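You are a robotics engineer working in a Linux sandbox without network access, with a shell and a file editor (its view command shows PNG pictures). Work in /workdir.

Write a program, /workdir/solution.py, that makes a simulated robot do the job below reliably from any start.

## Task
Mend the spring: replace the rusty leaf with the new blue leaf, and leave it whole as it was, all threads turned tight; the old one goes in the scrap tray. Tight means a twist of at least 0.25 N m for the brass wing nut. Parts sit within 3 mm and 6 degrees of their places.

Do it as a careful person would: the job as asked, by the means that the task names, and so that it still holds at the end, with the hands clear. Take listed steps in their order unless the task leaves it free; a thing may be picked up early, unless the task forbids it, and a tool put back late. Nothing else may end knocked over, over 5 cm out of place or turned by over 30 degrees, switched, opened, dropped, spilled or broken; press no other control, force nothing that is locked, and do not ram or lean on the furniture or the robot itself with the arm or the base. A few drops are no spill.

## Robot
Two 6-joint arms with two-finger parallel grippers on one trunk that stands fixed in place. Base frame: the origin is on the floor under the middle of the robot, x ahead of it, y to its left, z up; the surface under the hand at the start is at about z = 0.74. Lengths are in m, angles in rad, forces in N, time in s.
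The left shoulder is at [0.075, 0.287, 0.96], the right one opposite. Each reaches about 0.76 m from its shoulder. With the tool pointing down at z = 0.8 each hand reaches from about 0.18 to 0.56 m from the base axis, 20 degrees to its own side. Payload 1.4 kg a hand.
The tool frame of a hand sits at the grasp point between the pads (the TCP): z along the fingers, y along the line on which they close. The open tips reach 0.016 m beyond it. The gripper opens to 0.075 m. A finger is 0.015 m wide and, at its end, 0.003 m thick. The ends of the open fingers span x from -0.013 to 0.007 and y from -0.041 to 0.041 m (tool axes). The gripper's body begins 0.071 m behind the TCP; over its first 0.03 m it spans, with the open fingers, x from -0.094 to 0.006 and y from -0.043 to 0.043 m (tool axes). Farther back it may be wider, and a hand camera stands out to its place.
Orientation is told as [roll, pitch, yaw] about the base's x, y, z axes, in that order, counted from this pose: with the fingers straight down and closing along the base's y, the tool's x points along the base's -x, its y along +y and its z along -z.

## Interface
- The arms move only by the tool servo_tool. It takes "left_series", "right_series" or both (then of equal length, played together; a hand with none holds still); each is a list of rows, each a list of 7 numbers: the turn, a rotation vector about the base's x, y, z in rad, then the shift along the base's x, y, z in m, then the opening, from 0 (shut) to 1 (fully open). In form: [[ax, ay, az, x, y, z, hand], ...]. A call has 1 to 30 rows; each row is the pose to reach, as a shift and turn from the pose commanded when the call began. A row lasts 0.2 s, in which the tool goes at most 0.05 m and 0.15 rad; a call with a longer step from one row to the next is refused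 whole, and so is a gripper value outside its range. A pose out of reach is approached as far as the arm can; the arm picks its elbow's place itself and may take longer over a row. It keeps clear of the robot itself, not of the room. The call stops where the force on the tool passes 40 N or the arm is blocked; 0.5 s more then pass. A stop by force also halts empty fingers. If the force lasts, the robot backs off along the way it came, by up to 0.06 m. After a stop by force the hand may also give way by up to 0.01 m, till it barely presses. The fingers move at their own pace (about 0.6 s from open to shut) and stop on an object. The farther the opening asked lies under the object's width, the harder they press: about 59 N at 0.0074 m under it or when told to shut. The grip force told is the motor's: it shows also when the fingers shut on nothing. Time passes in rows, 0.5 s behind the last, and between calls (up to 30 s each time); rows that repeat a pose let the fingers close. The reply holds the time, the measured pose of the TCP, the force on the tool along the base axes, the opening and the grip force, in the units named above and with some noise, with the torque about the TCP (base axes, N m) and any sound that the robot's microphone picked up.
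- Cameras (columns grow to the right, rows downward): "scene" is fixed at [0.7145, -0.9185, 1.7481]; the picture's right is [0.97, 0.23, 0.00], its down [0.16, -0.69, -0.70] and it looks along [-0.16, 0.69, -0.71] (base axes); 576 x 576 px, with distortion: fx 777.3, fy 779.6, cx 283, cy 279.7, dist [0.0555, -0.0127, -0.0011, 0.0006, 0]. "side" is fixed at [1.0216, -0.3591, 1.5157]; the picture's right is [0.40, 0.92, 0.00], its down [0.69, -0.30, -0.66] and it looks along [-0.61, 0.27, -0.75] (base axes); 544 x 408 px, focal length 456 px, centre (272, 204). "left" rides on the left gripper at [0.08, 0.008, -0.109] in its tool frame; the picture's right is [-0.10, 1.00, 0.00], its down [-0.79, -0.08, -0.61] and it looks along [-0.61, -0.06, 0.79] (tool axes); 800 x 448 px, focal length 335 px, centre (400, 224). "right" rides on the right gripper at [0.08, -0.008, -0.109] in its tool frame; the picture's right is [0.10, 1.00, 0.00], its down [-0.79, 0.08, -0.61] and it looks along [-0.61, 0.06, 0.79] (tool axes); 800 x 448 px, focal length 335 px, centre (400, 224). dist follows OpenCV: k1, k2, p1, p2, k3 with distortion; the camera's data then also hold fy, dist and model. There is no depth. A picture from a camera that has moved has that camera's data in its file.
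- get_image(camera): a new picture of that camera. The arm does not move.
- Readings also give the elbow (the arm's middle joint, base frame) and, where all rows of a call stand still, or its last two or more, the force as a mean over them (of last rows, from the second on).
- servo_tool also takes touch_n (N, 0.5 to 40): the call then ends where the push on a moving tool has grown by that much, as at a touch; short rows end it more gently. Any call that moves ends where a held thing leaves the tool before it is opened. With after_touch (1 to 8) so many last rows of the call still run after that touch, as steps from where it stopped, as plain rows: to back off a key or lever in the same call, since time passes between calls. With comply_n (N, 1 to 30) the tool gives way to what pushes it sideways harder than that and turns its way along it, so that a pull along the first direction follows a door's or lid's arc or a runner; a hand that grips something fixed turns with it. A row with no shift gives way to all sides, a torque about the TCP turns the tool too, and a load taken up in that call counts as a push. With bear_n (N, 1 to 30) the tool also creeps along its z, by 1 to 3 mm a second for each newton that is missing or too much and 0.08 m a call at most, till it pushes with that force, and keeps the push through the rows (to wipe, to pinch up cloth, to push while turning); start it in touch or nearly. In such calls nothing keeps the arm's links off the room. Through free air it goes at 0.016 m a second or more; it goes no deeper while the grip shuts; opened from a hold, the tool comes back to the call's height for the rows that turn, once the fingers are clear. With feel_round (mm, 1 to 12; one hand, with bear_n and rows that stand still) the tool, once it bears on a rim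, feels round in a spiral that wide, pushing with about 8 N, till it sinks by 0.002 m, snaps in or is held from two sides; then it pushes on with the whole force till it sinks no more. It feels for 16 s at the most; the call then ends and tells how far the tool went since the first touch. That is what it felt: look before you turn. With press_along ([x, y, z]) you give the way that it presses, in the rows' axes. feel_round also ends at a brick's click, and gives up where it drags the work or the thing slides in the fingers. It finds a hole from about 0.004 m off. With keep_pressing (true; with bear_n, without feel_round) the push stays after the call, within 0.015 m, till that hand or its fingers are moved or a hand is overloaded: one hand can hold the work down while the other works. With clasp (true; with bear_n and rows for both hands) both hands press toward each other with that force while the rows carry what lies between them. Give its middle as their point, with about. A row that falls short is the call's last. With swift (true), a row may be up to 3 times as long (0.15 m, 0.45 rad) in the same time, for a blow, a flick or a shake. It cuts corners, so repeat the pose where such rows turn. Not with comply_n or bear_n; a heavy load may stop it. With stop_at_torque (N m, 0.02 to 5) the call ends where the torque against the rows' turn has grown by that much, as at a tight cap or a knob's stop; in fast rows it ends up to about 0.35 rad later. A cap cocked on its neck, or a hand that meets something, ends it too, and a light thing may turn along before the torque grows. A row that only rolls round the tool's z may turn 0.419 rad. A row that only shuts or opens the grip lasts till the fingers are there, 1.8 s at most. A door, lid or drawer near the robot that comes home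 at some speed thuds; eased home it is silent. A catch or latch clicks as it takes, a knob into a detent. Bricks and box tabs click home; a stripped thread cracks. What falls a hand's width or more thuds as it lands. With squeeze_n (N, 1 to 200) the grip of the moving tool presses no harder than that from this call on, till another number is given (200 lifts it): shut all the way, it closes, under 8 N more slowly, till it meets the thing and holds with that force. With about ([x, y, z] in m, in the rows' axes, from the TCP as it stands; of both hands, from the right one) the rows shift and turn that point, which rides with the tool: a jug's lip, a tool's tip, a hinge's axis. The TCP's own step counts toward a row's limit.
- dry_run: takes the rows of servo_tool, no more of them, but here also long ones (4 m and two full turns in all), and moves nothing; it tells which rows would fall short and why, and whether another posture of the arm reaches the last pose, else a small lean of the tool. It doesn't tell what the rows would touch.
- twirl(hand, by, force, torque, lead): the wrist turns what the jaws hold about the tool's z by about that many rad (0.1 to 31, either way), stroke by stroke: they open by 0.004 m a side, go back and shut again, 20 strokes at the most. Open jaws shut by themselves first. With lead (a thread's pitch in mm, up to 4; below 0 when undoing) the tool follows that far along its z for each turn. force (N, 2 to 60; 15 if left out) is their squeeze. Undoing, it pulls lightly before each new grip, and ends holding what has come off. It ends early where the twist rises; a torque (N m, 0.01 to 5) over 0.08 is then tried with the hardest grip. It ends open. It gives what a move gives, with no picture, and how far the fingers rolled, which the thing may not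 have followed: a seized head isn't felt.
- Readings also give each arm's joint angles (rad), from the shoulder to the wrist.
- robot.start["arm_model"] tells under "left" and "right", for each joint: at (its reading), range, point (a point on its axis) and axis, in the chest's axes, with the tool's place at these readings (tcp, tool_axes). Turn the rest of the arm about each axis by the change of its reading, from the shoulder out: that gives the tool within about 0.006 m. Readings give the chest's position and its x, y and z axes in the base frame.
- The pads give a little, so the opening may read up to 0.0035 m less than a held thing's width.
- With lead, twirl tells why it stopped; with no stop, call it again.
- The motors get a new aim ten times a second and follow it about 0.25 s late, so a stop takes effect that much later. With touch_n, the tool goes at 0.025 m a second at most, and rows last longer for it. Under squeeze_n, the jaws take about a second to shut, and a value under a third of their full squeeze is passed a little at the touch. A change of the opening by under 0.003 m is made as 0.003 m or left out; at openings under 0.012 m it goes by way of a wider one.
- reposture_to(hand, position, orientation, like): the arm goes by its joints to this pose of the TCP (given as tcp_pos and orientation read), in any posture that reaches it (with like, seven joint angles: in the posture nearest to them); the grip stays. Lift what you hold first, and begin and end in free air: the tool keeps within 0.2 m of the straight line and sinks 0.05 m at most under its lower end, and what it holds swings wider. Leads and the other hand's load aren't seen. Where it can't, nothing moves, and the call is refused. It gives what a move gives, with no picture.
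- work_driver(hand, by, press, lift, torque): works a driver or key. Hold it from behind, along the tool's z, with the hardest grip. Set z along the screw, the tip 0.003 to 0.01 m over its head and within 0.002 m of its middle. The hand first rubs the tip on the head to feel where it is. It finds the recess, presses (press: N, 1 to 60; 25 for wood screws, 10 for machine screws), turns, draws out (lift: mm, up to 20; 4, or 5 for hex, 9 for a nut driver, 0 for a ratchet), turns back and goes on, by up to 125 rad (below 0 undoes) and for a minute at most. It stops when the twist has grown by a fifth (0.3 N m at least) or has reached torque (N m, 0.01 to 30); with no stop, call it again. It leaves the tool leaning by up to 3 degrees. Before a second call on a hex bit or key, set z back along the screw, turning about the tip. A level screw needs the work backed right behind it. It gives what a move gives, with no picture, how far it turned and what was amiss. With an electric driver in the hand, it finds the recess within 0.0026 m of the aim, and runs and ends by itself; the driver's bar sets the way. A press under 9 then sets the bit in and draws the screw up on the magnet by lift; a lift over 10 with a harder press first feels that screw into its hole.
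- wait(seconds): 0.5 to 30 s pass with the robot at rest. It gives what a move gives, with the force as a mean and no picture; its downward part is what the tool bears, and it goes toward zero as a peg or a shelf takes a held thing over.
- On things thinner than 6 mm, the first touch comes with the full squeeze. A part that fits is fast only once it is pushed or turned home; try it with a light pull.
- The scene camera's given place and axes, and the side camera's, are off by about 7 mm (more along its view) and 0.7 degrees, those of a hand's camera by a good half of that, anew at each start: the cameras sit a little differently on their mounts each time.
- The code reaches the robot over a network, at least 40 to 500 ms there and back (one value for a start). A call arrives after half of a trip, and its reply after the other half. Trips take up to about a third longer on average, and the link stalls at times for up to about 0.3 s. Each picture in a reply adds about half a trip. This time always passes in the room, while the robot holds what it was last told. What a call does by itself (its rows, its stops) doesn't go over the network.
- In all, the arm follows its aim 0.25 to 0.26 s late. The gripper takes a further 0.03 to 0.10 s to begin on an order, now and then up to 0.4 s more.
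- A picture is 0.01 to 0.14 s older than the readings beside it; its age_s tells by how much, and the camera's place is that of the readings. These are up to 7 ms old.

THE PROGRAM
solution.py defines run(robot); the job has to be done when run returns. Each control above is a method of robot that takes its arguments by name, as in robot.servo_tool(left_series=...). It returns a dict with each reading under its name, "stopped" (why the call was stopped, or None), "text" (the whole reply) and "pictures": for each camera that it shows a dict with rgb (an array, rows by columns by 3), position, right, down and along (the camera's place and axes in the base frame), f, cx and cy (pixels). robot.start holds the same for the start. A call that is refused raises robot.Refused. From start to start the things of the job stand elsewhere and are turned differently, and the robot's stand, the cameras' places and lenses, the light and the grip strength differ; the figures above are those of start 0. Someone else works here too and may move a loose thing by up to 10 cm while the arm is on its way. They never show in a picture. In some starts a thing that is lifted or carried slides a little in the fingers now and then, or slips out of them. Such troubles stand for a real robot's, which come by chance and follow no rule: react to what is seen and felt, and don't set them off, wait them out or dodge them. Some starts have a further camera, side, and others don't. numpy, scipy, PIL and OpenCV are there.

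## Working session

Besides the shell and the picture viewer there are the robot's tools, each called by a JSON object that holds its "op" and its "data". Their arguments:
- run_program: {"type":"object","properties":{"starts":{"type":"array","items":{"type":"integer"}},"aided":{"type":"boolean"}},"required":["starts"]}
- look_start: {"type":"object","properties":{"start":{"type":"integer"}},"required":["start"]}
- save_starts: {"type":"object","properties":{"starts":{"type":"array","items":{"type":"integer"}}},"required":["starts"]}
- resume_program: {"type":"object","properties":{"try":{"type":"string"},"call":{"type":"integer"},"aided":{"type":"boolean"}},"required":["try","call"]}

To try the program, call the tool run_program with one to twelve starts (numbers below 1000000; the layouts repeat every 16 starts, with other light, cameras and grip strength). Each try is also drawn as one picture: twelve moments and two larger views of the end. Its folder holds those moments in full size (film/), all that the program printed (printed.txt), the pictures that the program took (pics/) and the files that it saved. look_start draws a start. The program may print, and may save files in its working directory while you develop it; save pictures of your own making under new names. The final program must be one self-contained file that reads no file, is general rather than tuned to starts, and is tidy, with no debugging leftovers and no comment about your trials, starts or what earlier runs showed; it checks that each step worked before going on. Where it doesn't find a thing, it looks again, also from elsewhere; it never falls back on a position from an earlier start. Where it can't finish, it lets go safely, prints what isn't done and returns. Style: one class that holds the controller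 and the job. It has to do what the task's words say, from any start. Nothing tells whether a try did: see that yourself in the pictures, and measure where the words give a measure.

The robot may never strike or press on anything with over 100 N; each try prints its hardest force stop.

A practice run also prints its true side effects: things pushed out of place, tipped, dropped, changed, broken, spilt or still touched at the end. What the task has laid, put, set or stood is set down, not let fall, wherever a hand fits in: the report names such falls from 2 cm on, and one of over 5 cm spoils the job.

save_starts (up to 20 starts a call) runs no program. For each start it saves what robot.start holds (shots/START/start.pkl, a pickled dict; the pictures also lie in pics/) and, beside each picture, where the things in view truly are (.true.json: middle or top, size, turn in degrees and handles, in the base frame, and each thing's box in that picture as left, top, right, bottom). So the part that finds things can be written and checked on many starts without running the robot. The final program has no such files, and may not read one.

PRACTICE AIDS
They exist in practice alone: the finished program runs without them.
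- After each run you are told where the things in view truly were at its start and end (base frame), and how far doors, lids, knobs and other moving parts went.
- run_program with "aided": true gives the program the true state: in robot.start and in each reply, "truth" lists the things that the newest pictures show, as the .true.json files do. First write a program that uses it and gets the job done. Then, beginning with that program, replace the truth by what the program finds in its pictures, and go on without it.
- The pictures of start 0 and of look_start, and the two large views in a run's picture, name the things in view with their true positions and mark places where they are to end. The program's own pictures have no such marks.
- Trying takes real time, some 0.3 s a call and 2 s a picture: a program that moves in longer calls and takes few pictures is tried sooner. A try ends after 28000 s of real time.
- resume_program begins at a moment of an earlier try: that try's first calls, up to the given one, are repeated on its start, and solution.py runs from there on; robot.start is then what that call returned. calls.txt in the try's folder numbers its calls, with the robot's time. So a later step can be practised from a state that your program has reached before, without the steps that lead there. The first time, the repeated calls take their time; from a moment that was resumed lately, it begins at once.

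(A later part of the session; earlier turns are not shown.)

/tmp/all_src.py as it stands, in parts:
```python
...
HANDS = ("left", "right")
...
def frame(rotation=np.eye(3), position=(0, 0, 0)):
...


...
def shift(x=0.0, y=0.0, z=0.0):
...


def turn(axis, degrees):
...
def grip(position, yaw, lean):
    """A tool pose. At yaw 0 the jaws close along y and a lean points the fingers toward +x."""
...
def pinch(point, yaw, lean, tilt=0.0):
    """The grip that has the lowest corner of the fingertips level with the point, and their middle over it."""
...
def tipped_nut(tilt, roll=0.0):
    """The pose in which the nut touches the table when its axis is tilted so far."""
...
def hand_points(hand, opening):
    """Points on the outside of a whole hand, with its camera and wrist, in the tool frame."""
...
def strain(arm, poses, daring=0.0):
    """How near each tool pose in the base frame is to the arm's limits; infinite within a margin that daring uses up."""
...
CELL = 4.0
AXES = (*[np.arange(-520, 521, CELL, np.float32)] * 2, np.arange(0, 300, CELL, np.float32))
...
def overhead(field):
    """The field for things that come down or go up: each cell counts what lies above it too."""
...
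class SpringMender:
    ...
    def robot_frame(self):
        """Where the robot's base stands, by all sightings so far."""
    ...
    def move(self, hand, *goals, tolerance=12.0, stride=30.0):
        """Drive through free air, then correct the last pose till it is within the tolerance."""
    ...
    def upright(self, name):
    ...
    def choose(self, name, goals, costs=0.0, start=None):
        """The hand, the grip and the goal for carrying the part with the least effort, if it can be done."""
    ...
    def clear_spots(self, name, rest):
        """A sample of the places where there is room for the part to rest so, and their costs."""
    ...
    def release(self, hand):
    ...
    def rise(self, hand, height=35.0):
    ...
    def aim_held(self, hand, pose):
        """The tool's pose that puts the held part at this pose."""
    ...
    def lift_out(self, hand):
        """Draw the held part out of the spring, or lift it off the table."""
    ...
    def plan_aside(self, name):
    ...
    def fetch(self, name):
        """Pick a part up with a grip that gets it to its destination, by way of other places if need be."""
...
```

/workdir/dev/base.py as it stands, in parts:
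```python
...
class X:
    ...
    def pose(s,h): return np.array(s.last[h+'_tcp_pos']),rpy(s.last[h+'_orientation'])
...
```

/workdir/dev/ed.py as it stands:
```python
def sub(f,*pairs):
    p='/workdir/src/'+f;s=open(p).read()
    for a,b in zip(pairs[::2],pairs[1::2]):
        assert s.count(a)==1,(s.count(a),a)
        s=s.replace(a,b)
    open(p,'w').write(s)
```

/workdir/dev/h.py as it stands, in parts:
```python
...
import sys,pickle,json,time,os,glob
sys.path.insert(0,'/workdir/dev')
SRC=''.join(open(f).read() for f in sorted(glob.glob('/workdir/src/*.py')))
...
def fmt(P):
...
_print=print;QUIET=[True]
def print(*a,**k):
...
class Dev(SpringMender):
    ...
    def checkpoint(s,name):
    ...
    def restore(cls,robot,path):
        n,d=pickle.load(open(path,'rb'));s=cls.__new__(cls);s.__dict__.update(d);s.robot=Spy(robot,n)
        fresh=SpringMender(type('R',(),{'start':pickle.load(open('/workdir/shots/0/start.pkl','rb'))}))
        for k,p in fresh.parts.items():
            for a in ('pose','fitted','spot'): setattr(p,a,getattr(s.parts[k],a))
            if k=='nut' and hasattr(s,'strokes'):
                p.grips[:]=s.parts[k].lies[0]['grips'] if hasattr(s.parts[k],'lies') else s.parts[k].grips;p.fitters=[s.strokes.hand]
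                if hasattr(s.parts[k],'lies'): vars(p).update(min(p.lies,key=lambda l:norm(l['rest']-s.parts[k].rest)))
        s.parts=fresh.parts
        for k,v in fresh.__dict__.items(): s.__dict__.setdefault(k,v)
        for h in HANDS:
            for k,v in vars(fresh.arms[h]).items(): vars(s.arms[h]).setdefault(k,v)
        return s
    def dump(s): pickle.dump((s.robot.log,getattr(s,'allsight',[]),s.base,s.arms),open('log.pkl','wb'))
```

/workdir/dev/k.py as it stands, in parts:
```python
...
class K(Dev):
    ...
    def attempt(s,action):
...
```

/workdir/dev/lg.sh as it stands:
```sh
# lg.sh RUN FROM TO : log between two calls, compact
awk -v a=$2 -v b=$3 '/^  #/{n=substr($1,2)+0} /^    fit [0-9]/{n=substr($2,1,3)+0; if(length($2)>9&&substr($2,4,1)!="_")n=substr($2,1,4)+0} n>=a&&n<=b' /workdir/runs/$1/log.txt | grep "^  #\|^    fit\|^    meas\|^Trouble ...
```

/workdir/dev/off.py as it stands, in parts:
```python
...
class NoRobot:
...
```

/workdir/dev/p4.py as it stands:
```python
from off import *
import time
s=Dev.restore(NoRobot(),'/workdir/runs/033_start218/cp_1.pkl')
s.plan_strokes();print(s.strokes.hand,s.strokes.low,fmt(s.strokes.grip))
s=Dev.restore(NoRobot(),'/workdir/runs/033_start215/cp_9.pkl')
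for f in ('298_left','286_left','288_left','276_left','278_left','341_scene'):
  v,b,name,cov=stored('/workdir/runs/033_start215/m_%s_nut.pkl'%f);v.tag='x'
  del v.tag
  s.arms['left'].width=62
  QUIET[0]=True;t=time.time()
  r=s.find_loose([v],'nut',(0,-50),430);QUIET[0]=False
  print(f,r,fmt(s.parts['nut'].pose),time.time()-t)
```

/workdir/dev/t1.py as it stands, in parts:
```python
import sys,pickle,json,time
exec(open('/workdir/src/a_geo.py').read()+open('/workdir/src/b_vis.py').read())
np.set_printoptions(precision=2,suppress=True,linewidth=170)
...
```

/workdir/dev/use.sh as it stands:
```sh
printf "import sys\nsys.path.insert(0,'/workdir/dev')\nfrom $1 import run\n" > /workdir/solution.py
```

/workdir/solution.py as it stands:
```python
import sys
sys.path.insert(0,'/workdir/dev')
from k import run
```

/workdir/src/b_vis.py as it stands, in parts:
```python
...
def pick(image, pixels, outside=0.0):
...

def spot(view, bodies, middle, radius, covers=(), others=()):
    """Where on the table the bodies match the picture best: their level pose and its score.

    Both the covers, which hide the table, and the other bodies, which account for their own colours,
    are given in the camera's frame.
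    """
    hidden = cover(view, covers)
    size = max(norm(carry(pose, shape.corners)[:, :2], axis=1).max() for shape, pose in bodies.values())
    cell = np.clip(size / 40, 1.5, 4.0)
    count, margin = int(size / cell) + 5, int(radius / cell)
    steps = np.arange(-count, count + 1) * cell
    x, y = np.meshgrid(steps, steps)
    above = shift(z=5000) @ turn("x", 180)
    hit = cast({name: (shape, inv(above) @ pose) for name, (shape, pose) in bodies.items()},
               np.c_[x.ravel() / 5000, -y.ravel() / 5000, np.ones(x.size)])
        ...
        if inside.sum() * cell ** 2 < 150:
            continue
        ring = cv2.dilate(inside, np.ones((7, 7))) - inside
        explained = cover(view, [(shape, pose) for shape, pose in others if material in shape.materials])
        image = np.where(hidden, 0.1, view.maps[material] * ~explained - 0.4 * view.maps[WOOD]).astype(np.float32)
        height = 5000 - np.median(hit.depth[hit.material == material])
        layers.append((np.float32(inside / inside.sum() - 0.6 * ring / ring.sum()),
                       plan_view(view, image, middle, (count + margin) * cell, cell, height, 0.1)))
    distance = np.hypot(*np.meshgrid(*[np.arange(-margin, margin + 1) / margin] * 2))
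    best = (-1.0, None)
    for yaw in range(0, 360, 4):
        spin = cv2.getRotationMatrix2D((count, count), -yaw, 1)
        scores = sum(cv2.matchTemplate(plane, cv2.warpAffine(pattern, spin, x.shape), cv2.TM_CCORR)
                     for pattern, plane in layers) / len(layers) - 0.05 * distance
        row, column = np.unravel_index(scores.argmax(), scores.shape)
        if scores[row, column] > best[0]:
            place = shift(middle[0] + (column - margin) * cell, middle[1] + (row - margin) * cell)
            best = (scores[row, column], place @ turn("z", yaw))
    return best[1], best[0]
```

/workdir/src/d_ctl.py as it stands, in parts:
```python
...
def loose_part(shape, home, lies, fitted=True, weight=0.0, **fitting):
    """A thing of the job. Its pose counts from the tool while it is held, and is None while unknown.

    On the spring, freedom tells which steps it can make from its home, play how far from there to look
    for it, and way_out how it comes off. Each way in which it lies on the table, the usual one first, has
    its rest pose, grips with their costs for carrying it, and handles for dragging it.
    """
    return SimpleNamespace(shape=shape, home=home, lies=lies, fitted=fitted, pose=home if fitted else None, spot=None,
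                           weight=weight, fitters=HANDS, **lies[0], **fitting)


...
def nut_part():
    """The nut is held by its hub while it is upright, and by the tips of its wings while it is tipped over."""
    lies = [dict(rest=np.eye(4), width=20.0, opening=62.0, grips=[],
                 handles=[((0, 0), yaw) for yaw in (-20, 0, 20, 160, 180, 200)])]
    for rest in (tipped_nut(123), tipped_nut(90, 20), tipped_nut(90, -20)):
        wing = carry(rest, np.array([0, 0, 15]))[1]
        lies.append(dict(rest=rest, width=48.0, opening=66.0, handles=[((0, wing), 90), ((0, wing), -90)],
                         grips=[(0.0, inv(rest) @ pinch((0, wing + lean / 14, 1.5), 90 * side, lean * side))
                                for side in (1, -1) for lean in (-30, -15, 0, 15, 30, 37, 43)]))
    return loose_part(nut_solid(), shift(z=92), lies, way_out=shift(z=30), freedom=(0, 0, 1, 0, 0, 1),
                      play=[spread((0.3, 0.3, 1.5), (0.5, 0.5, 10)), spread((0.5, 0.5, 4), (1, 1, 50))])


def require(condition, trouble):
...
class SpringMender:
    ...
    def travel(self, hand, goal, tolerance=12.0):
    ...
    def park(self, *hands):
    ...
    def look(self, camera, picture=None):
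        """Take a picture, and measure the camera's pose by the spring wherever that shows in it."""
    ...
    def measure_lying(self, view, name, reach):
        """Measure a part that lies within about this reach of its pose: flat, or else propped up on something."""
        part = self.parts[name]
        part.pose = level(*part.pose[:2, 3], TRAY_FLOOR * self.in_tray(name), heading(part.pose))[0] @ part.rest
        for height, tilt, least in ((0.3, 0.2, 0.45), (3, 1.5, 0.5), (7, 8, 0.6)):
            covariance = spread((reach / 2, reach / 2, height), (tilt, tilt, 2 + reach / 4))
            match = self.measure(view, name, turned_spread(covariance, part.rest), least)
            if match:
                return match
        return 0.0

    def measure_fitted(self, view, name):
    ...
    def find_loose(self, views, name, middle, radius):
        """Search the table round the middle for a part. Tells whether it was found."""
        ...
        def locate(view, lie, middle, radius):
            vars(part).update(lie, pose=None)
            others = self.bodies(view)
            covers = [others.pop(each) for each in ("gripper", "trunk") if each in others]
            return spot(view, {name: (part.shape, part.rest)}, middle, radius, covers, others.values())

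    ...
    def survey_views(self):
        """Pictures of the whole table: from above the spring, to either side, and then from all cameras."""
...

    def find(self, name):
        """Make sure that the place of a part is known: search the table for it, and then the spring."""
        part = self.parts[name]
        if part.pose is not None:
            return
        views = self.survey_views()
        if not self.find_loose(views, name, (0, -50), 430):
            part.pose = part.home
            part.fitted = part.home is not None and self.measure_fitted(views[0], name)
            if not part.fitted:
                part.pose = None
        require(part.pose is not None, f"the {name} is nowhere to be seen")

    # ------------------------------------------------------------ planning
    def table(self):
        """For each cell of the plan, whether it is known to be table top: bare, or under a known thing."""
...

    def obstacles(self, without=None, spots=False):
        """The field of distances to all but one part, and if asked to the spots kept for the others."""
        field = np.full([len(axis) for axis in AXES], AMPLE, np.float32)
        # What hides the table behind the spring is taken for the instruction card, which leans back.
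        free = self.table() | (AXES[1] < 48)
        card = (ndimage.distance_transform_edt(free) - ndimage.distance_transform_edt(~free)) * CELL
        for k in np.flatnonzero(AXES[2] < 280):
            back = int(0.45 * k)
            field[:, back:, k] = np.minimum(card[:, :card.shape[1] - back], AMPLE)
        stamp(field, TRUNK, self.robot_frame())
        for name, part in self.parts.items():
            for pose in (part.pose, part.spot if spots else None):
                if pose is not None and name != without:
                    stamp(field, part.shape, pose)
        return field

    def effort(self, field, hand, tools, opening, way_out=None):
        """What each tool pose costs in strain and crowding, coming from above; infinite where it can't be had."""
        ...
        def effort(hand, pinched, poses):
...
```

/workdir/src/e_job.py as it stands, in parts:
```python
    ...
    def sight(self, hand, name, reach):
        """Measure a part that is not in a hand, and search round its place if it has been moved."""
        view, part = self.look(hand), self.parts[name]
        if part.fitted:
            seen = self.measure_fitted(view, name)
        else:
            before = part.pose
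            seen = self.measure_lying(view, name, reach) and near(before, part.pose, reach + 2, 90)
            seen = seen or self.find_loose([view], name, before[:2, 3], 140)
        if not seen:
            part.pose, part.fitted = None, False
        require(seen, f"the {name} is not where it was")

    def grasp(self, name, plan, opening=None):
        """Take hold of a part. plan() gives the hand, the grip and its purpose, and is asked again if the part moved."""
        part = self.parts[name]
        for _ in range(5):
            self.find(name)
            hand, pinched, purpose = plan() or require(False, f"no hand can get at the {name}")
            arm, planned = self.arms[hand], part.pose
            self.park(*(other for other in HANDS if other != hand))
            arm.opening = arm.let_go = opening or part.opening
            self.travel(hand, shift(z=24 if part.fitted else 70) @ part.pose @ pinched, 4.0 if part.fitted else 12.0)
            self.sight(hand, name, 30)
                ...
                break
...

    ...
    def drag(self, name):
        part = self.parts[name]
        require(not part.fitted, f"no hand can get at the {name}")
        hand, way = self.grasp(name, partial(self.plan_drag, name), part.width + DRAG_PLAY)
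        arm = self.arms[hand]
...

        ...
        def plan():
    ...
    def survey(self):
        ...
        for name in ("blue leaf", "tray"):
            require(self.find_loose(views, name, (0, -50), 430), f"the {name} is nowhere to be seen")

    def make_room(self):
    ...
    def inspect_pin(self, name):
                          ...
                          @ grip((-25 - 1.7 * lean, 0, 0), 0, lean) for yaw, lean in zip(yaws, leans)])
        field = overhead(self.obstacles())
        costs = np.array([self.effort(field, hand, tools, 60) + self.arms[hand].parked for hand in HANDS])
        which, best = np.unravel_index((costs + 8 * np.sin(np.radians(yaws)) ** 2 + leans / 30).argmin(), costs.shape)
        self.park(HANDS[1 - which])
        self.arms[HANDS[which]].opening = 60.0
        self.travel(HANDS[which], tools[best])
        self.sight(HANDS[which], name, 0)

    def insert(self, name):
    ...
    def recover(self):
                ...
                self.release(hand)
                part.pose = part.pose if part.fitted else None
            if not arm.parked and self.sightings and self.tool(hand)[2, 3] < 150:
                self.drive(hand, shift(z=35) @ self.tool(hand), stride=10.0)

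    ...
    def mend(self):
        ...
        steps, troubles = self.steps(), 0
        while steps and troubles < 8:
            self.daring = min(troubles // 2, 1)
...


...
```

View /workdir/view/a.png

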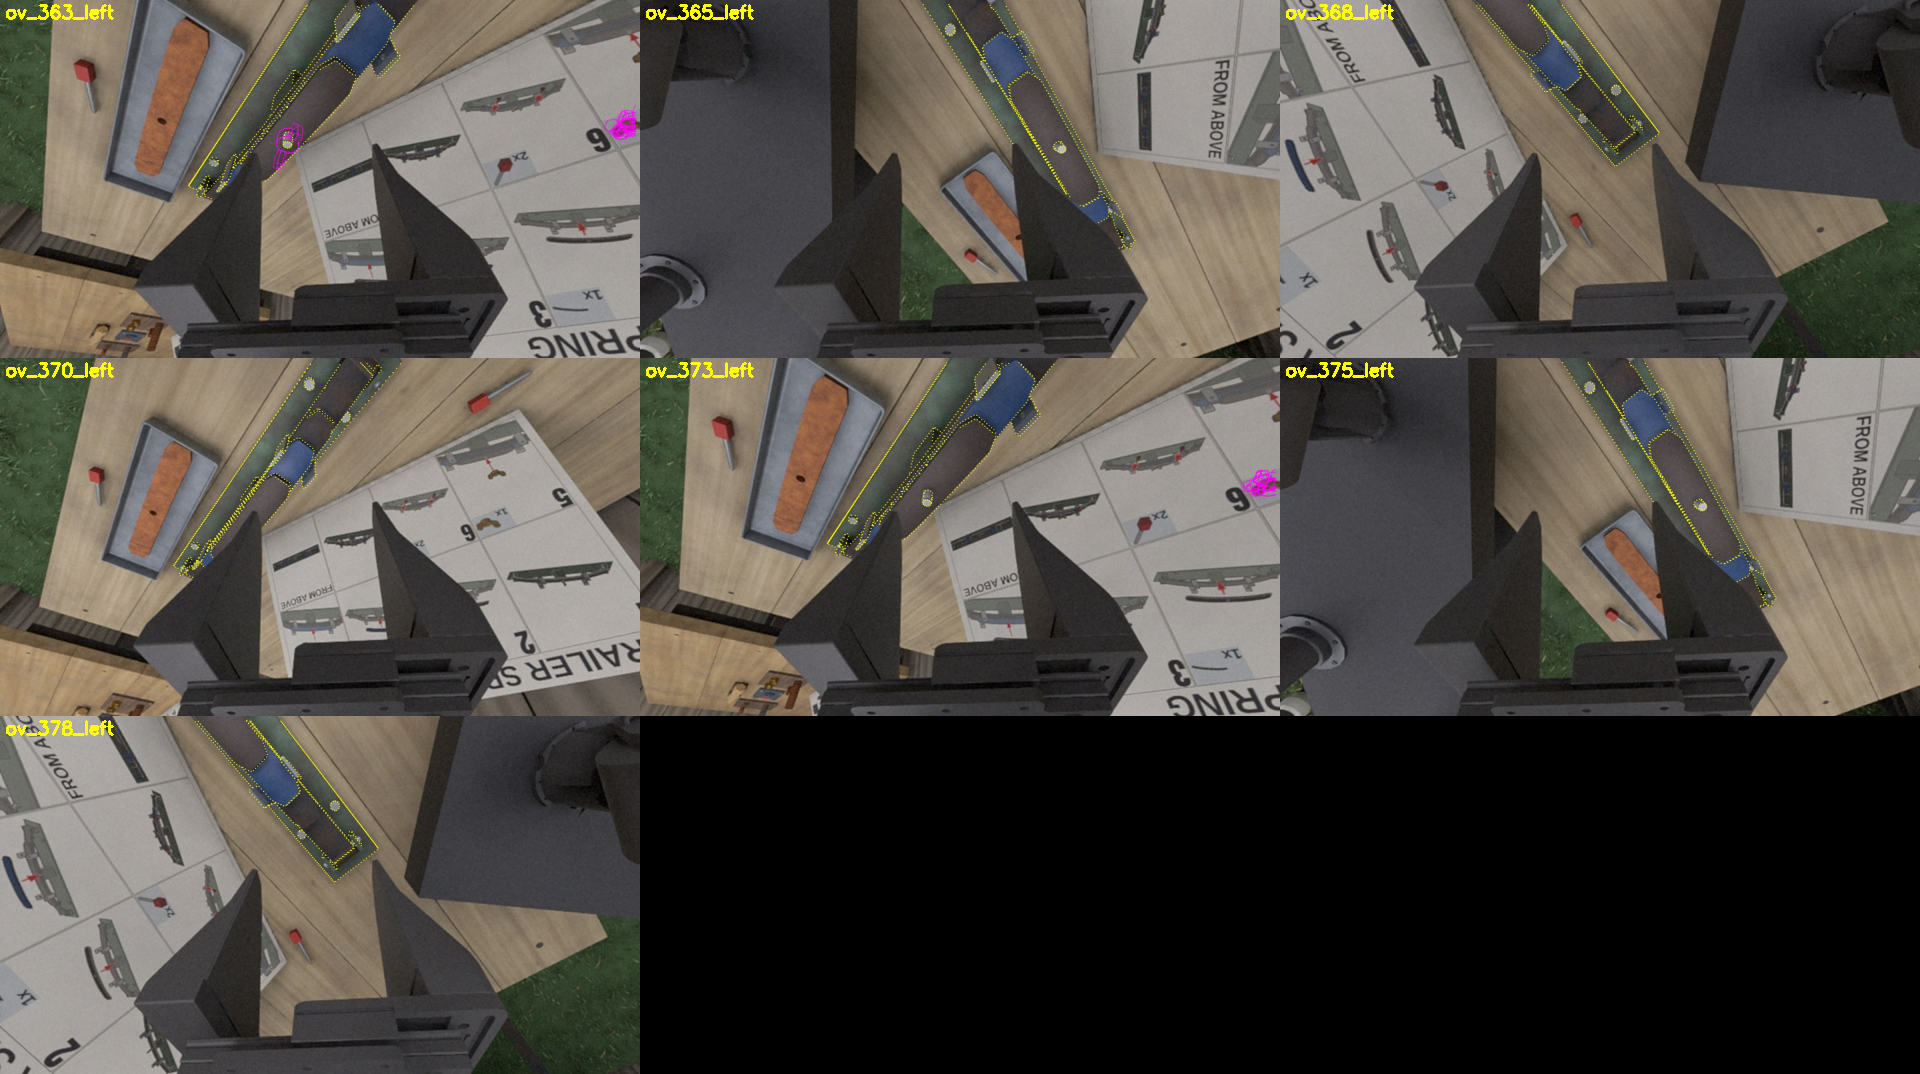

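```bash
cd /workdir && cat > /tmp/e2.py <<'E'
import sys; sys.path.insert(0,'/workdir/dev')
from ed import sub
sub('b_vis.py',
'''def spot(view, bodies, middle, radius, covers=(), others=()):
    """Where on the table the bodies match the picture best: their level pose and its score.

    Both the covers, which hide the table, and the other bodies, which account for their own colours,
    are given in the camera's frame.
    """
''','''def spot(view, bodies, middle, radius, covers=(), others=(), barred=lambda x, y: 0):
    """Where on the table the bodies match the picture best: their level pose and its score.

    Both the covers, which hide the table, and the other bodies, which account for their own colours,
    are given in the camera's frame. barred tells which places don't count.
    """
''',
'''    distance = np.hypot(*np.meshgrid(*[np.arange(-margin, margin + 1) / margin] * 2))
    best = (-1.0, None)
''','''    right, down = np.meshgrid(*[np.arange(-margin, margin + 1) * cell] * 2)
    handicap = 0.05 * np.hypot(right, down) / radius + barred(middle[0] + right, middle[1] + down)
    best = (-np.inf, None)
''',
'/ len(layers) - 0.05 * distance','/ len(layers) - handicap',
'''            place = shift(middle[0] + (column - margin) * cell, middle[1] + (row - margin) * cell)
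''','''            place = shift(middle[0] + right[row, column], middle[1] + down[row, column])
''')
sub('d_ctl.py',
'''spot=None,
                           weight=weight, fitters=HANDS,''','''spot=None,
                           last_seen=(0, -120), weight=weight, fitters=HANDS,''',
'''        part = self.parts[name]

        def locate(''','''        part, card = self.parts[name], np.float32(ndimage.binary_erosion(self.card(), iterations=4, border_value=1))

        def on_card(x, y):
            return pick(card, (np.dstack([y, x]) - AXES[0][0]) / CELL)

        def locate(''',
'covers, others.values())','covers, others.values(), on_card)',
'''    def find(self, name):
        """Make sure that the place of a part is known: search the table for it, and then the spring."""
        part = self.parts[name]
        if part.pose is not None:
            return
        views = self.survey_views()
        if not self.find_loose(views, name, (0, -50), 430):
            part.pose = part.home
            part.fitted = part.home is not None and self.measure_fitted(views[0], name)
            if not part.fitted:
                part.pose = None
        require(part.pose is not None, f"the {name} is nowhere to be seen")
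''','''    def take_post(self, tools, costs):
        """Bring a hand to the one of these poses that costs least to look from. Tells which hand, if any."""
        field = overhead(self.obstacles())
        costs = costs + np.array([self.effort(field, hand, tools, 60) + self.arms[hand].parked for hand in HANDS])
        which, best = np.unravel_index(costs.argmin(), costs.shape)
        if np.isinf(costs.min()):
            return None
        self.park(HANDS[1 - which])
        self.arms[HANDS[which]].opening = 60.0
        self.travel(HANDS[which], tools[best])
        return HANDS[which]

    def overlook(self, x, y, bearing):
        """Pictures of a place on the table from above, if possible facing the bearing."""
        yaws, leans = np.array(list(product(range(0, 360, 15), (-10, 0, 15, 30, 45)))).T
        tools = np.array([grip((x, y, 0), yaw, lean) @ shift(z=-190) for yaw, lean in zip(yaws, leans)])
        hand = self.take_post(tools, np.abs(leans) / 15 - 2 * np.cos(np.radians(yaws - bearing)))
        return [self.look(hand)] if hand else []

    def forget(self, name):
        part = self.parts[name]
        if part.pose is not None:
            part.last_seen, part.pose, part.fitted = part.pose[:2, 3], None, False

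    def find(self, name):
        """Make sure that the place of a part is known: look where it was last, and then all over the table."""
        part = self.parts[name]
        searches = [*(partial(self.overlook, *part.last_seen, bearing) for bearing in (90, 210, 330)), self.survey_views,
                    *(partial(self.overlook, x, y, -y) for y in (-90, 90) for x in (-330, -110, 110, 330))]
        while part.pose is None:
            require(searches, f"the {name} is nowhere to be seen")
            views = searches.pop(0)()
            if views and not self.find_loose(views, name, (0, -50), 430) and part.home is not None:
                part.pose = part.home
                part.fitted = self.measure_fitted(views[0], name)
                part.pose = part.pose if part.fitted else None
''',
'''    def obstacles(self, without''','''    def card(self):
        """The cells behind the spring where no table top shows: there the instruction card stands, leaning back."""
        return ~self.table() & (AXES[1] >= 48)

    def obstacles(self, without''',
'''        # What hides the table behind the spring is taken for the instruction card, which leans back.
        free = self.table() | (AXES[1] < 48)
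        card = (ndimage.distance_transform_edt(free) - ndimage.distance_transform_edt(~free)) * CELL
''','''        card = self.card()
        card = (ndimage.distance_transform_edt(~card) - ndimage.distance_transform_edt(card)) * CELL
''')
sub('e_job.py',
'''        if not seen:
            part.pose, part.fitted = None, False
''','''        if not seen:
            self.forget(name)
''',
'''            hand, pinched, purpose = plan() or require(False, f"no hand can get at the {name}")
''','''            hand, pinched, purpose = plan() or self.give_up(name)
''',
'''    def grasp(self, name, plan, opening=None):''','''    def give_up(self, name):
        """Where there is no way to take a part, it is looked for anew at the next try."""
        self.forget(name)
        require(False, f"no hand can get at the {name}")

    def grasp(self, name, plan, opening=None):''',
'''        require(not part.fitted, f"no hand can get at the {name}")
''','''        if part.fitted:
            self.give_up(name)
''',
'''        field = overhead(self.obstacles())
        costs = np.array([self.effort(field, hand, tools, 60) + self.arms[hand].parked for hand in HANDS])
        which, best = np.unravel_index((costs + 8 * np.sin(np.radians(yaws)) ** 2 + leans / 30).argmin(), costs.shape)
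        self.park(HANDS[1 - which])
        self.arms[HANDS[which]].opening = 60.0
        self.travel(HANDS[which], tools[best])
        self.sight(HANDS[which], name, 0)
''','''        hand = self.take_post(tools, 8 * np.sin(np.radians(yaws)) ** 2 + leans / 30)
        require(hand, f"no camera can get a view of the {name}")
        self.sight(hand, name, 0)
''',
'''            require(self.find_loose(views, name, (0, -50), 430), f"the {name} is nowhere to be seen")
''','''            self.find_loose(views, name, (0, -50), 430)
            self.find(name)
''',
'''                part.pose = part.pose if part.fitted else None
''','''                if not part.fitted:
                    self.forget(name)
''')
sub('../dev/h.py',"for a in ('pose','fitted','spot'): setattr(p,a,getattr(s.parts[k],a))","for a in ('pose','fitted','spot','last_seen'): setattr(p,a,getattr(s.parts[k],a,getattr(p,a)))")
E
python3 /tmp/e2.py; cd dev; python3 p4.py; rm log.txt
```

```text
left -75 (-1.7 0.0 20.8 | 180.0 15.0 180.0)
298_left True (-6.3 -94.4 15.2 | 123.3 0.1 -95.2) 0.8801469802856445
286_left True (-6.3 -94.1 15.4 | 123.0 -0.0 -96.0) 0.7118782997131348
288_left True (-6.9 -93.5 15.5 | 123.0 -0.0 -93.4) 0.5587289333343506
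276_left True (14.2 -94.7 -0.0 | -0.1 0.1 90.2) 0.9823343753814697
278_left True (14.1 -94.7 -0.0 | 0.1 -0.2 90.0) 1.0067331790924072
341_scene True (-7.5 -94.4 15.5 | 123.0 -0.0 -97.6) 0.5278730392456055
```

{"op": "resume_program", "data": {"try": "033_start219", "call": 349}}

```text
start 219: the program ran to its end; ended at 1140 s after 173 calls; force stops 0; side effects: none; picture: runs/036_start219/film.png
truly, at the start (base frame, m): long black leaf middle [0.4, 0.258, 0.804], turned -45.0 degrees; blue leaf middle [0.169, 0.404, 0.749], turned -62.0 degrees; short black leaf middle [0.4, 0.258, 0.826], turned -45.0 degrees; red clip pin middle [0.318, 0.33, 0.824], turned -45.0 degrees; red clip pin middle [0.471, 0.177, 0.824], turned -45.0 degrees; brass wing nut middle [0.4, 0.258, 0.844], turned -45.0 degrees; rusty leaf middle [0.4, 0.258, 0.815], turned -45.0 degrees; scrap top [0.422, 0.081, 0.744], turned -43.0 degrees; leaflet middle [0.491, 0.47, 0.873], turned -65.0 degrees; scrap tray middle [0.422, 0.081, 0.752], turned -43.0 degrees
truly, at the end (base frame, m): long black leaf middle [0.4, 0.258, 0.804], turned -45.0 degrees; blue leaf middle [0.399, 0.259, 0.815], turned -45.0 degrees; short black leaf middle [0.4, 0.258, 0.826], turned -45.0 degrees; red clip pin middle [0.289, 0.587, 0.747], turned 30.0 degrees; red clip pin middle [0.369, 0.016, 0.747], turned -120.0 degrees; brass wing nut middle [0.4, 0.258, 0.844], turned 58.0 degrees; rusty leaf middle [0.412, 0.089, 0.753], turned -42.0 degrees; scrap top [0.422, 0.081, 0.744], turned -42.0 degrees; scrap tray middle [0.422, 0.081, 0.752], turned -42.0 degrees; leaflet middle [0.491, 0.47, 0.873], turned -65.0 degrees
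[#357 DROP nut at [-349.    1.   36.]] [#358 dropped] [#370 stopped in row 5 (left hand): the held thing left the tool; the commanded pose is now the ] [#382 DROP nut at [-349.   -2.   27.]] [#383 dropped] [#395 DROP nut at [-350.   -3.   28.]] [#396 dropped] 9:#522 t=1140 real=310
```

```bash
cd /workdir && cat > dev/tip.py <<'E'
"""dev: tips the nut over on purpose, then lets the job pick it up again"""
from k import *
from h import _print
def run(robot):
    path=open('/workdir/dev/tip.txt').read().strip()
    s=K.restore(robot,path);s.drops=0;s.first=9;s.last=10
    rng=np.random.default_rng(int(time.time()))
    def once():
        hand,_=s.fetch('nut');nut=s.parts['nut'];arm=s.arms[hand]
        spots,costs=s.clear_spots('nut',shift(z=22)@turn('x',rng.choice([-65,65])))
        plan=s.choose('nut',spots,costs*.3+rng.random(len(costs))*8)
        s.travel(hand,s.aim_held(hand,shift(z=20)@plan[2]));s.move(hand,s.aim_held(hand,plan[2]))
        s.release(hand);s.rise(hand,60);s.forget('nut');s.find('nut')
        _print('[#%d lies %s]'%(s.robot.n,fmt(nut.pose)),end=' ');s.checkpoint('t%d'%s.robot.n)
    for k in range(7):
        if not s.attempt(once): s.attempt(s.recover)
    s.dump()
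E
echo /workdir/runs/033_start220/cp_9.pkl > dev/tip.txt; cat runs/033_start220/printed.txt; sh dev/use.sh tip
```

```text
0:#13 1:#13 2:#27 3:#42 4:#156 5:#175 6:#194 7:#221 8:#268 9:#399 10:#454 11:#495 12:#496 t=1090 real=1073
```

{"op": "resume_program", "data": {"try": "033_start220", "call": 268}}

```text
start 220: the program ran to its end; ended at 807 s after 143 calls; force stops 0; side effects: none; picture: runs/037_start220/film.png
truly, at the start (base frame, m): long black leaf middle [0.435, 0.152, 0.804], turned -45.0 degrees; blue leaf middle [0.264, 0.213, 0.749], turned -48.0 degrees; short black leaf middle [0.435, 0.152, 0.826], turned -45.0 degrees; red clip pin middle [0.354, 0.224, 0.824], turned -45.0 degrees; red clip pin middle [0.507, 0.071, 0.824], turned -45.0 degrees; brass wing nut middle [0.435, 0.152, 0.844], turned -45.0 degrees; rusty leaf middle [0.435, 0.152, 0.815], turned -45.0 degrees; scrap top [0.53, -0.134, 0.744], turned -45.0 degrees; scrap tray middle [0.53, -0.134, 0.752], turned -45.0 degrees; leaflet middle [0.626, 0.35, 0.873], turned -53.0 degrees
truly, at the end (base frame, m): long black leaf middle [0.435, 0.152, 0.804], turned -45.0 degrees; blue leaf middle [0.434, 0.152, 0.815], turned -45.0 degrees; short black leaf middle [0.434, 0.152, 0.826], turned -45.0 degrees; red clip pin middle [0.263, 0.098, 0.747], turned -165.0 degrees; red clip pin middle [0.421, 0.03, 0.747], turned -60.0 degrees; brass wing nut middle [0.368, 0.069, 0.752], turned -46.0 degrees; rusty leaf middle [0.528, -0.132, 0.753], turned -44.0 degrees; scrap top [0.53, -0.134, 0.744], turned -45.0 degrees; scrap tray middle [0.53, -0.134, 0.752], turned -45.0 degrees; leaflet middle [0.626, 0.35, 0.873], turned -53.0 degrees
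[#275 'NoneType' object is not subscriptable] [#296 'NoneType' object is not subscriptable] [#317 'NoneType' object is not subscriptable] [#337 'NoneType' object is not subscriptable] [#357 'NoneType' object is not subscriptable] [#377 'NoneType' object is not subscriptable] [#398 'NoneType' object is not subscriptable]
```

```bash
cd /workdir && cat > dev/p5.py <<'E'
from off import *
s=Dev.restore(NoRobot(),'/workdir/runs/033_start220/cp_9.pkl')
nut=s.parts['nut'];print(fmt(nut.pose))
field=overhead(s.obstacles('nut'))
for tilt in (40,55,65):
  spots,costs=s.clear_spots('nut',shift(z=22)@turn('x',tilt))
  T=spots@nut.grips[0][1];pts=hand_points('left',62);body=pts[pts[:,2]<-60]
  print(len(spots),np.isfinite(strain(s.arms['left'],inv(s.robot_frame())@T)).sum(),((T[:,2,:3]@body.T).min(1)+T[:,2,3])[0],np.isfinite(s.effort(field,'left',T,62)).sum())
E
cd dev; python3 p5.py
```

```text
(14.0 -119.1 -0.2 | 0.0 -0.0 45.5)
3000 861 45.3011377237363 436
3000 725 19.850619383469798 216
3000 625 2.857020775625031 0
```

```bash
cd /workdir && sed -i "s/shift(z=22)@turn('x',rng.choice(\[-65,65\]))/shift(z=20)@turn('x',rng.choice([-60,60]))/" dev/tip.py
```

```text
(no output)
```

{"op": "resume_program", "data": {"try": "033_start220", "call": 268}}

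```text
start 220: the program ran to its end; ended at 810 s after 118 calls; force stops 0; side effects: none; picture: runs/038_start220/film.png
truly, at the start (base frame, m): long black leaf middle [0.435, 0.152, 0.804], turned -45.0 degrees; blue leaf middle [0.264, 0.213, 0.749], turned -48.0 degrees; short black leaf middle [0.435, 0.152, 0.826], turned -45.0 degrees; red clip pin middle [0.354, 0.224, 0.824], turned -45.0 degrees; red clip pin middle [0.507, 0.071, 0.824], turned -45.0 degrees; brass wing nut middle [0.435, 0.152, 0.844], turned -45.0 degrees; rusty leaf middle [0.435, 0.152, 0.815], turned -45.0 degrees; scrap top [0.53, -0.134, 0.744], turned -45.0 degrees; scrap tray middle [0.53, -0.134, 0.752], turned -45.0 degrees; leaflet middle [0.626, 0.35, 0.873], turned -53.0 degrees
truly, at the end (base frame, m): long black leaf middle [0.435, 0.152, 0.804], turned -45.0 degrees; blue leaf middle [0.434, 0.152, 0.815], turned -45.0 degrees; short black leaf middle [0.434, 0.152, 0.826], turned -45.0 degrees; red clip pin middle [0.263, 0.098, 0.747], turned -165.0 degrees; red clip pin middle [0.421, 0.03, 0.747], turned -60.0 degrees; brass wing nut middle [0.401, 0.55, 0.752], turned 126.0 degrees; rusty leaf middle [0.528, -0.132, 0.753], turned -44.0 degrees; scrap top [0.53, -0.134, 0.744], turned -45.0 degrees; leaflet middle [0.626, 0.35, 0.873], turned -53.0 degrees; scrap tray middle [0.53, -0.134, 0.752], turned -45.0 degrees
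[#282 lies (-368.8 146.5 -0.0 | 0.0 -0.0 -102.8)] [#295 lies (-411.9 222.4 -0.1 | 0.1 0.0 57.9)] [#308 lies (-424.8 255.8 -0.0 | 0.1 -0.0 56.1)] [#333 lies (-379.7 159.9 -0.0 | -0.1 -0.0 60.9)] [#346 lies (-409.4 158.1 -0.0 | 0.1 -0.0 -82.7)] [#359 lies (-423.8 233.1 -0.0 | -0.1 -0.0 -134.1)] [#386 lies (-306.0 258.5 -0.1 | -0.1 -0.0 170.7)]
```

```bash
cd /workdir && python3 - <<'E'
s=open('dev/tip.py').read()
a=s.index("        hand,_=s.fetch");b=s.index("        s.travel(hand")
s=s[:a]+'''        nut=s.parts['nut']
        if not s.upright('nut'):
            hand,_=s.fetch('nut');_print('[#%d righted]'%s.robot.n,end=' ');s.lay(hand,s.plan_aside('nut')[2])
        spots,costs=s.clear_spots('nut',shift(z=rng.uniform(0,5))@tipped_nut(78))
        costs=rng.random(len(costs))*8+norm(spots[:,:2,3]-(-50,-120),axis=1)/40
        def plan():
            nut.width=48;nut.opening=66;nut.grips=[(0,pinch((0,0,10),yaw,lean)) for yaw in(90,-90) for lean in(-38,-30,35,44)]
            return s.choose('nut',spots,costs)
        if not plan():
            vars(nut).update(nut.lies[0]);hand,goal=s.grasp('nut',lambda:s.choose('nut',*s.clear_spots('nut',np.eye(4))));s.lift_out(hand);s.lay(hand,turn('z',0)@goal@turn('z',50));return
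        hand,goal=s.grasp('nut',plan);s.lift_out(hand);plan=[0,0,goal]
'''+s[b:]
open('dev/tip.py','w').write(s)
E
```

```text
(no output)
```

{"op": "resume_program", "data": {"try": "033_start220", "call": 268}}

```text
start 220: the program ran to its end; ended at 839 s after 148 calls; force stops 0; side effects: none; picture: runs/039_start220/film.png
truly, at the start (base frame, m): long black leaf middle [0.435, 0.152, 0.804], turned -45.0 degrees; blue leaf middle [0.264, 0.213, 0.749], turned -48.0 degrees; short black leaf middle [0.435, 0.152, 0.826], turned -45.0 degrees; red clip pin middle [0.354, 0.224, 0.824], turned -45.0 degrees; red clip pin middle [0.507, 0.071, 0.824], turned -45.0 degrees; brass wing nut middle [0.435, 0.152, 0.844], turned -45.0 degrees; rusty leaf middle [0.435, 0.152, 0.815], turned -45.0 degrees; scrap top [0.53, -0.134, 0.744], turned -45.0 degrees; scrap tray middle [0.53, -0.134, 0.752], turned -45.0 degrees; leaflet middle [0.626, 0.35, 0.873], turned -53.0 degrees
truly, at the end (base frame, m): long black leaf middle [0.435, 0.152, 0.804], turned -45.0 degrees; blue leaf middle [0.434, 0.152, 0.815], turned -45.0 degrees; short black leaf middle [0.434, 0.152, 0.826], turned -45.0 degrees; red clip pin middle [0.263, 0.098, 0.747], turned -165.0 degrees; red clip pin middle [0.421, 0.03, 0.747], turned -60.0 degrees; brass wing nut middle [0.352, 0.423, 0.752], turned 95.0 degrees; rusty leaf middle [0.528, -0.132, 0.753], turned -44.0 degrees; scrap top [0.53, -0.134, 0.744], turned -45.0 degrees; leaflet middle [0.626, 0.35, 0.873], turned -53.0 degrees; scrap tray middle [0.53, -0.134, 0.752], turned -45.0 degrees
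[#337 lies (-9.0 -122.3 15.5 | 123.0 0.0 13.8)] [#361 the nut is not where it was] [#372 righted]
```

```bash
cd /workdir && sh dev/lg.sh 039_start220 337 375 150 | grep -v "fit.*stand" | head -90; R=runs/039_start220; ls $R/ov_3[3-6]*
```

```text
fit 337 nut n 102 s0.66 a0.33 [1.3 2.3 0.0 | -0.07 -0.01 -6.01]
meas nut 0.00 (-7.5 -128.0 0.0 | 0.0 0.0 -164.0) 
fit 337 nut n 99 s0.67 a0.44 [0.9 1.8 0.9 | -1.90 0.64 -5.92]
meas nut 0.00 (-7.5 -128.0 0.0 | 0.0 0.0 -164.0) 
fit 337 nut n 117 s0.72 a0.34 [9.4 4.8 0.2 | 1.92 -15.37 2.38]
meas nut 0.00 (-7.5 -128.0 0.0 | 0.0 0.0 -164.0) 
fit 337 nut n 111 s0.94 a0.84 [0.3 -0.6 -1.0 | -0.01 -1.81 1.17]
meas nut 0.79 (-9.0 -122.3 15.5 | 123.0 0.0 13.8) 
fit 337 nut n 109 s0.91 a0.66 [1.8 -0.6 -0.7 | -1.66 -4.52 -0.03]
meas nut 0.60 (-8.9 -120.8 10.4 | 90.0 -20.0 11.2) 
fit 337 nut n 104 s0.92 a0.65 [0.3 0.2 -1.1 | -0.58 1.56 0.06]
meas nut 0.60 (-10.4 -120.9 10.4 | 90.0 19.9 17.7) 
#339 l -> (-4 -143 85) off [0.4 -1.1 0.4] F [-1 2 1] w 66.4 
fit 340 nut n 127 s0.96 a0.73 [-0.5 -0.2 -0.2 | 0.04 0.16 -0.09]
meas nut 0.70 (-9.5 -122.1 15.4 | 123.0 -0.0 14.0) 
#341 l -> (-4 -143 39) off [-1.3 0.0 0.2] F [-2 2 2] w 66.4 
fit 342 nut n 182 s0.96 a0.73 [-0.5 -0.1 0.2 | 0.37 0.62 -0.47]
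meas nut 0.70 (-10.0 -122.4 15.2 | 123.4 0.1 14.8) 
#343 l -> (-5 -143 15) off [1.0 -0.1 1.4] F [-3 1 2] w 66.4 
#344 l -> (-5 -143 15) off [0.8 -0.0 1.3] F [ 1 -0 2] w 66.4 
#345 l -> (-5 -143 15) off [0.8 -0.1 1.3] F [ 1 -0 2] w 66.4 
#346 l -> (-5 -143 15) off [0.7 0.3 1.2] F [-1 1 3] w 66.4 
#347 l -> (-5 -143 15) off [0.7 -0.1 1.1] F [ 1 -0 2] w 66.4 
#348 l -> (-5 -143 15) off [0.8 0.3 1.4] F [ 3 -2 2] w 66.4 
#349 l -> (-5 -143 15) off [0.7 -0.0 1.2] F [-2 2 1] w 66.4 
#350 l -> (-5 -143 15) off [0.7 0.5 1.1] F [-0 -1 1] w 66.4 
#351 open left 0 -> 48.1 f 59
#352 l -> (-5 -142 51) off [-3.7 -0.7 -6.7] F [ 2 -1 -2] w 48.1 
#353 l -> (-251 144 51) off [-1.6 2.7 0.1] F [-0 1 -1] w 48.1 
fit 354 nut n 188 s0.97 a0.78 [-0.1 -1.7 -1.8 | 1.52 0.21 -0.02]
meas nut 0.76 (-251.4 147.2 30.0 | 37.4 0.3 105.4) in hand (17.4 -0.1 14.4 | -92.9 -0.0 89.8)
#355 l -> (-252 144 47) off [-0.7 -2.0 -2.3] F [1 0 2] w 48.1 
#356 l -> (-252 144 38) off [-0.1 -2.0 -1.5] F [ 0 -1 2] w 48.1 
#357 l -> (-252 144 32) off [-0.1 -0.1 -0.6] F [-1 -1 2] w 48.1 
#358 l -> (-252 144 27) off [0.4 -0.5 1.1] F [-1 -3 5] w 48.1 
#359 open left 66 -> 66.1 f 0
#360 l -> (-252 144 63) off [0.6 0.2 0.7] F [ 0 -0 -3] w 66.1 
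fit 361 nut n 197 s0.69 a0.25 [2.1 -10.7 -16.0 | 0.07 7.58 -4.81]
meas nut 0.00 (-251.5 143.4 15.4 | 123.0 0.0 105.1) 
fit 361 nut n 173 s0.70 a0.32 [-0.2 -12.1 -11.8 | -2.82 7.02 -3.31]
meas nut 0.00 (-251.5 143.4 15.4 | 123.0 0.0 105.1) 
fit 361 nut n 203 s0.77 a0.28 [-0.8 -11.5 -3.9 | 8.82 15.46 18.05]
meas nut 0.00 (-251.5 143.4 15.4 | 123.0 0.0 105.1) 
fit 361 nut n 234 s0.73 a0.28 [-7.1 3.4 -0.4 | -0.04 0.10 -14.51]
meas nut 0.00 (-256.0 126.9 0.0 | 0.0 0.0 -12.0) 
fit 361 nut n 239 s0.75 a0.28 [-10.4 0.4 2.8 | -1.85 -0.68 -11.40]
meas nut 0.00 (-256.0 126.9 0.0 | 0.0 0.0 -12.0) 
fit 361 nut n 223 s0.76 a0.33 [-3.6 7.1 -0.8 | 6.32 -2.72 -12.58]
meas nut 0.00 (-256.0 126.9 0.0 | 0.0 0.0 -12.0) 
fit 361 nut n 203 s0.69 a0.33 [-10.5 0.7 0.9 | 0.03 12.94 -8.47]
meas nut 0.00 (-271.0 150.9 15.4 | 123.0 0.0 68.0) 
fit 361 nut n 196 s0.70 a0.41 [-8.5 0.7 5.2 | -0.91 11.78 -11.74]
meas nut 0.00 (-271.0 150.9 15.4 | 123.0 0.0 68.0) 
fit 361 nut n 168 s0.79 a0.35 [2.2 -0.9 20.1 | -10.94 -15.12 -21.27]
meas nut 0.00 (-271.0 150.9 15.4 | 123.0 0.0 68.0) 
fit 361 nut n 202 s0.72 a0.23 [-0.1 -0.1 10.7 | 1.52 4.44 0.26]
meas nut 0.00 (-278.5 123.9 10.3 | 90.0 -20.0 140.0) 
fit 361 nut n 193 s0.75 a0.34 [-4.7 -1.7 16.1 | 3.66 6.67 1.94]
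meas nut 0.00 (-278.5 123.9 10.3 | 90.0 -20.0 140.0) 
fit 361 nut n 192 s0.76 a0.36 [-2.8 -3.3 17.6 | -16.30 1.12 7.65]
meas nut 0.00 (-278.5 123.9 10.3 | 90.0 -20.0 140.0) 
fit 361 nut n 236 s0.72 a0.26 [-5.5 -1.9 6.4 | 1.60 -4.45 0.01]
meas nut 0.00 (-278.5 123.9 10.3 | 90.0 20.0 140.0) 
fit 361 nut n 234 s0.72 a0.31 [-6.2 -2.2 6.9 | 3.89 -4.54 -1.88]
meas nut 0.00 (-278.5 123.9 10.3 | 90.0 20.0 140.0) 
fit 361 nut n 245 s0.83 a0.36 [2.7 3.5 4.7 | -23.07 -20.99 18.70]
meas nut 0.00 (-278.5 123.9 10.3 | 90.0 20.0 140.0) 
Trouble: the nut is not where it was
#363 l -> (-252 144 99) off [-0.4 -0.1 -0.5] F [ 0 0 -1] w 66.1 
#364 l -> (-251 143 190) off [0.9 -0.1 -0.4] F [-2 -4 -2] w 60.1 
fit 365 nut n 98 s0.93 a0.83 [0.7 0.6 -0.0 | 0.08 0.02 0.44]
meas nut 0.77 (-254.2 140.0 -0.0 | 0.1 0.0 -71.6) 
fit 365 nut n 104 s0.82 a0.49 [-0.2 0.7 1.0 | 0.03 1.95 -1.27]
meas nut 0.40 (-259.8 137.7 15.4 | 123.0 0.0 110.3) 
fit 365 nut n 116 s0.74 a0.41 [0.7 -0.2 2.9 | 0.77 2.15 0.01]
meas nut 0.00 (-265.5 136.0 10.3 | 90.0 -20.0 108.0) 
fit 365 nut n 118 s0.75 a0.42 [0.9 -0.6 2.9 | -0.01 1.97 -0.05]
meas nut 0.00 (-265.5 136.0 10.3 | 90.0 -20.0 108.0) 
fit 365 nut n 83 s0.75 a0.48 [0.3 4.6 2.1 | 6.40 4.93 12.68]
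meas nut 0.00 (-265.5 136.0 10.3 | 90.0 -20.0 108.0) 
fit 365 nut n 79 s0.67 a0.38 [0.1 0.0 -0.1 | -2.86 7.92 0.03]
meas nut 0.00 (-265.5 136.0 10.3 | 90.0 20.0 108.0) 
fit 365 nut n 77 s0.68 a0.39 [-0.6 0.2 -0.0 | -1.82 10.62 -0.35]
meas nut 0.00 (-265.5 136.0 10.3 | 90.0 20.0 108.0) 
fit 365 nut n 97 s0.74 a0.45 [2.2 -3.4 -0.7 | 15.78 2.67 -12.28]
meas nut 0.00 (-265.5 136.0 10.3 | 90.0 20.0 108.0) 
#366 l -> (-254 138 91) off [0.4 1.4 -0.7] F [-1 -1 1] w 63.2 
fit 367 nut n 147 s0.96 a0.90 [-1.0 -1.4 -0.1 | -0.05 0.00 0.72]
meas nut 0.87 (-255.9 140.5 -0.1 | -0.0 0.0 -70.8) 
#368 l -> (-255 139 45) off [0.5 0.2 -0.5] F [ 0 -0 1] w 63.2 
runs/039_start220/ov_337_left.jpg
runs/039_start220/ov_340_left.jpg
runs/039_start220/ov_342_left.jpg
runs/039_start220/ov_354_left.jpg
runs/039_start220/ov_361_left.jpg
runs/039_start220/ov_365_left.jpg
runs/039_start220/ov_367_left.jpg
runs/039_start220/ov_369_left.jpg
```

```bash
cd /workdir && sed -i 's/wing + lean \/ 14, 1.5)/wing + lean \/ 14, 2)/' src/d_ctl.py && sed -i 's/while steps and troubles < 8:/while steps and troubles < 12:/' src/e_job.py && echo "0.15 3" > dev/drop.txt && sh dev/use.sh k; nproc
```

```text
2
```

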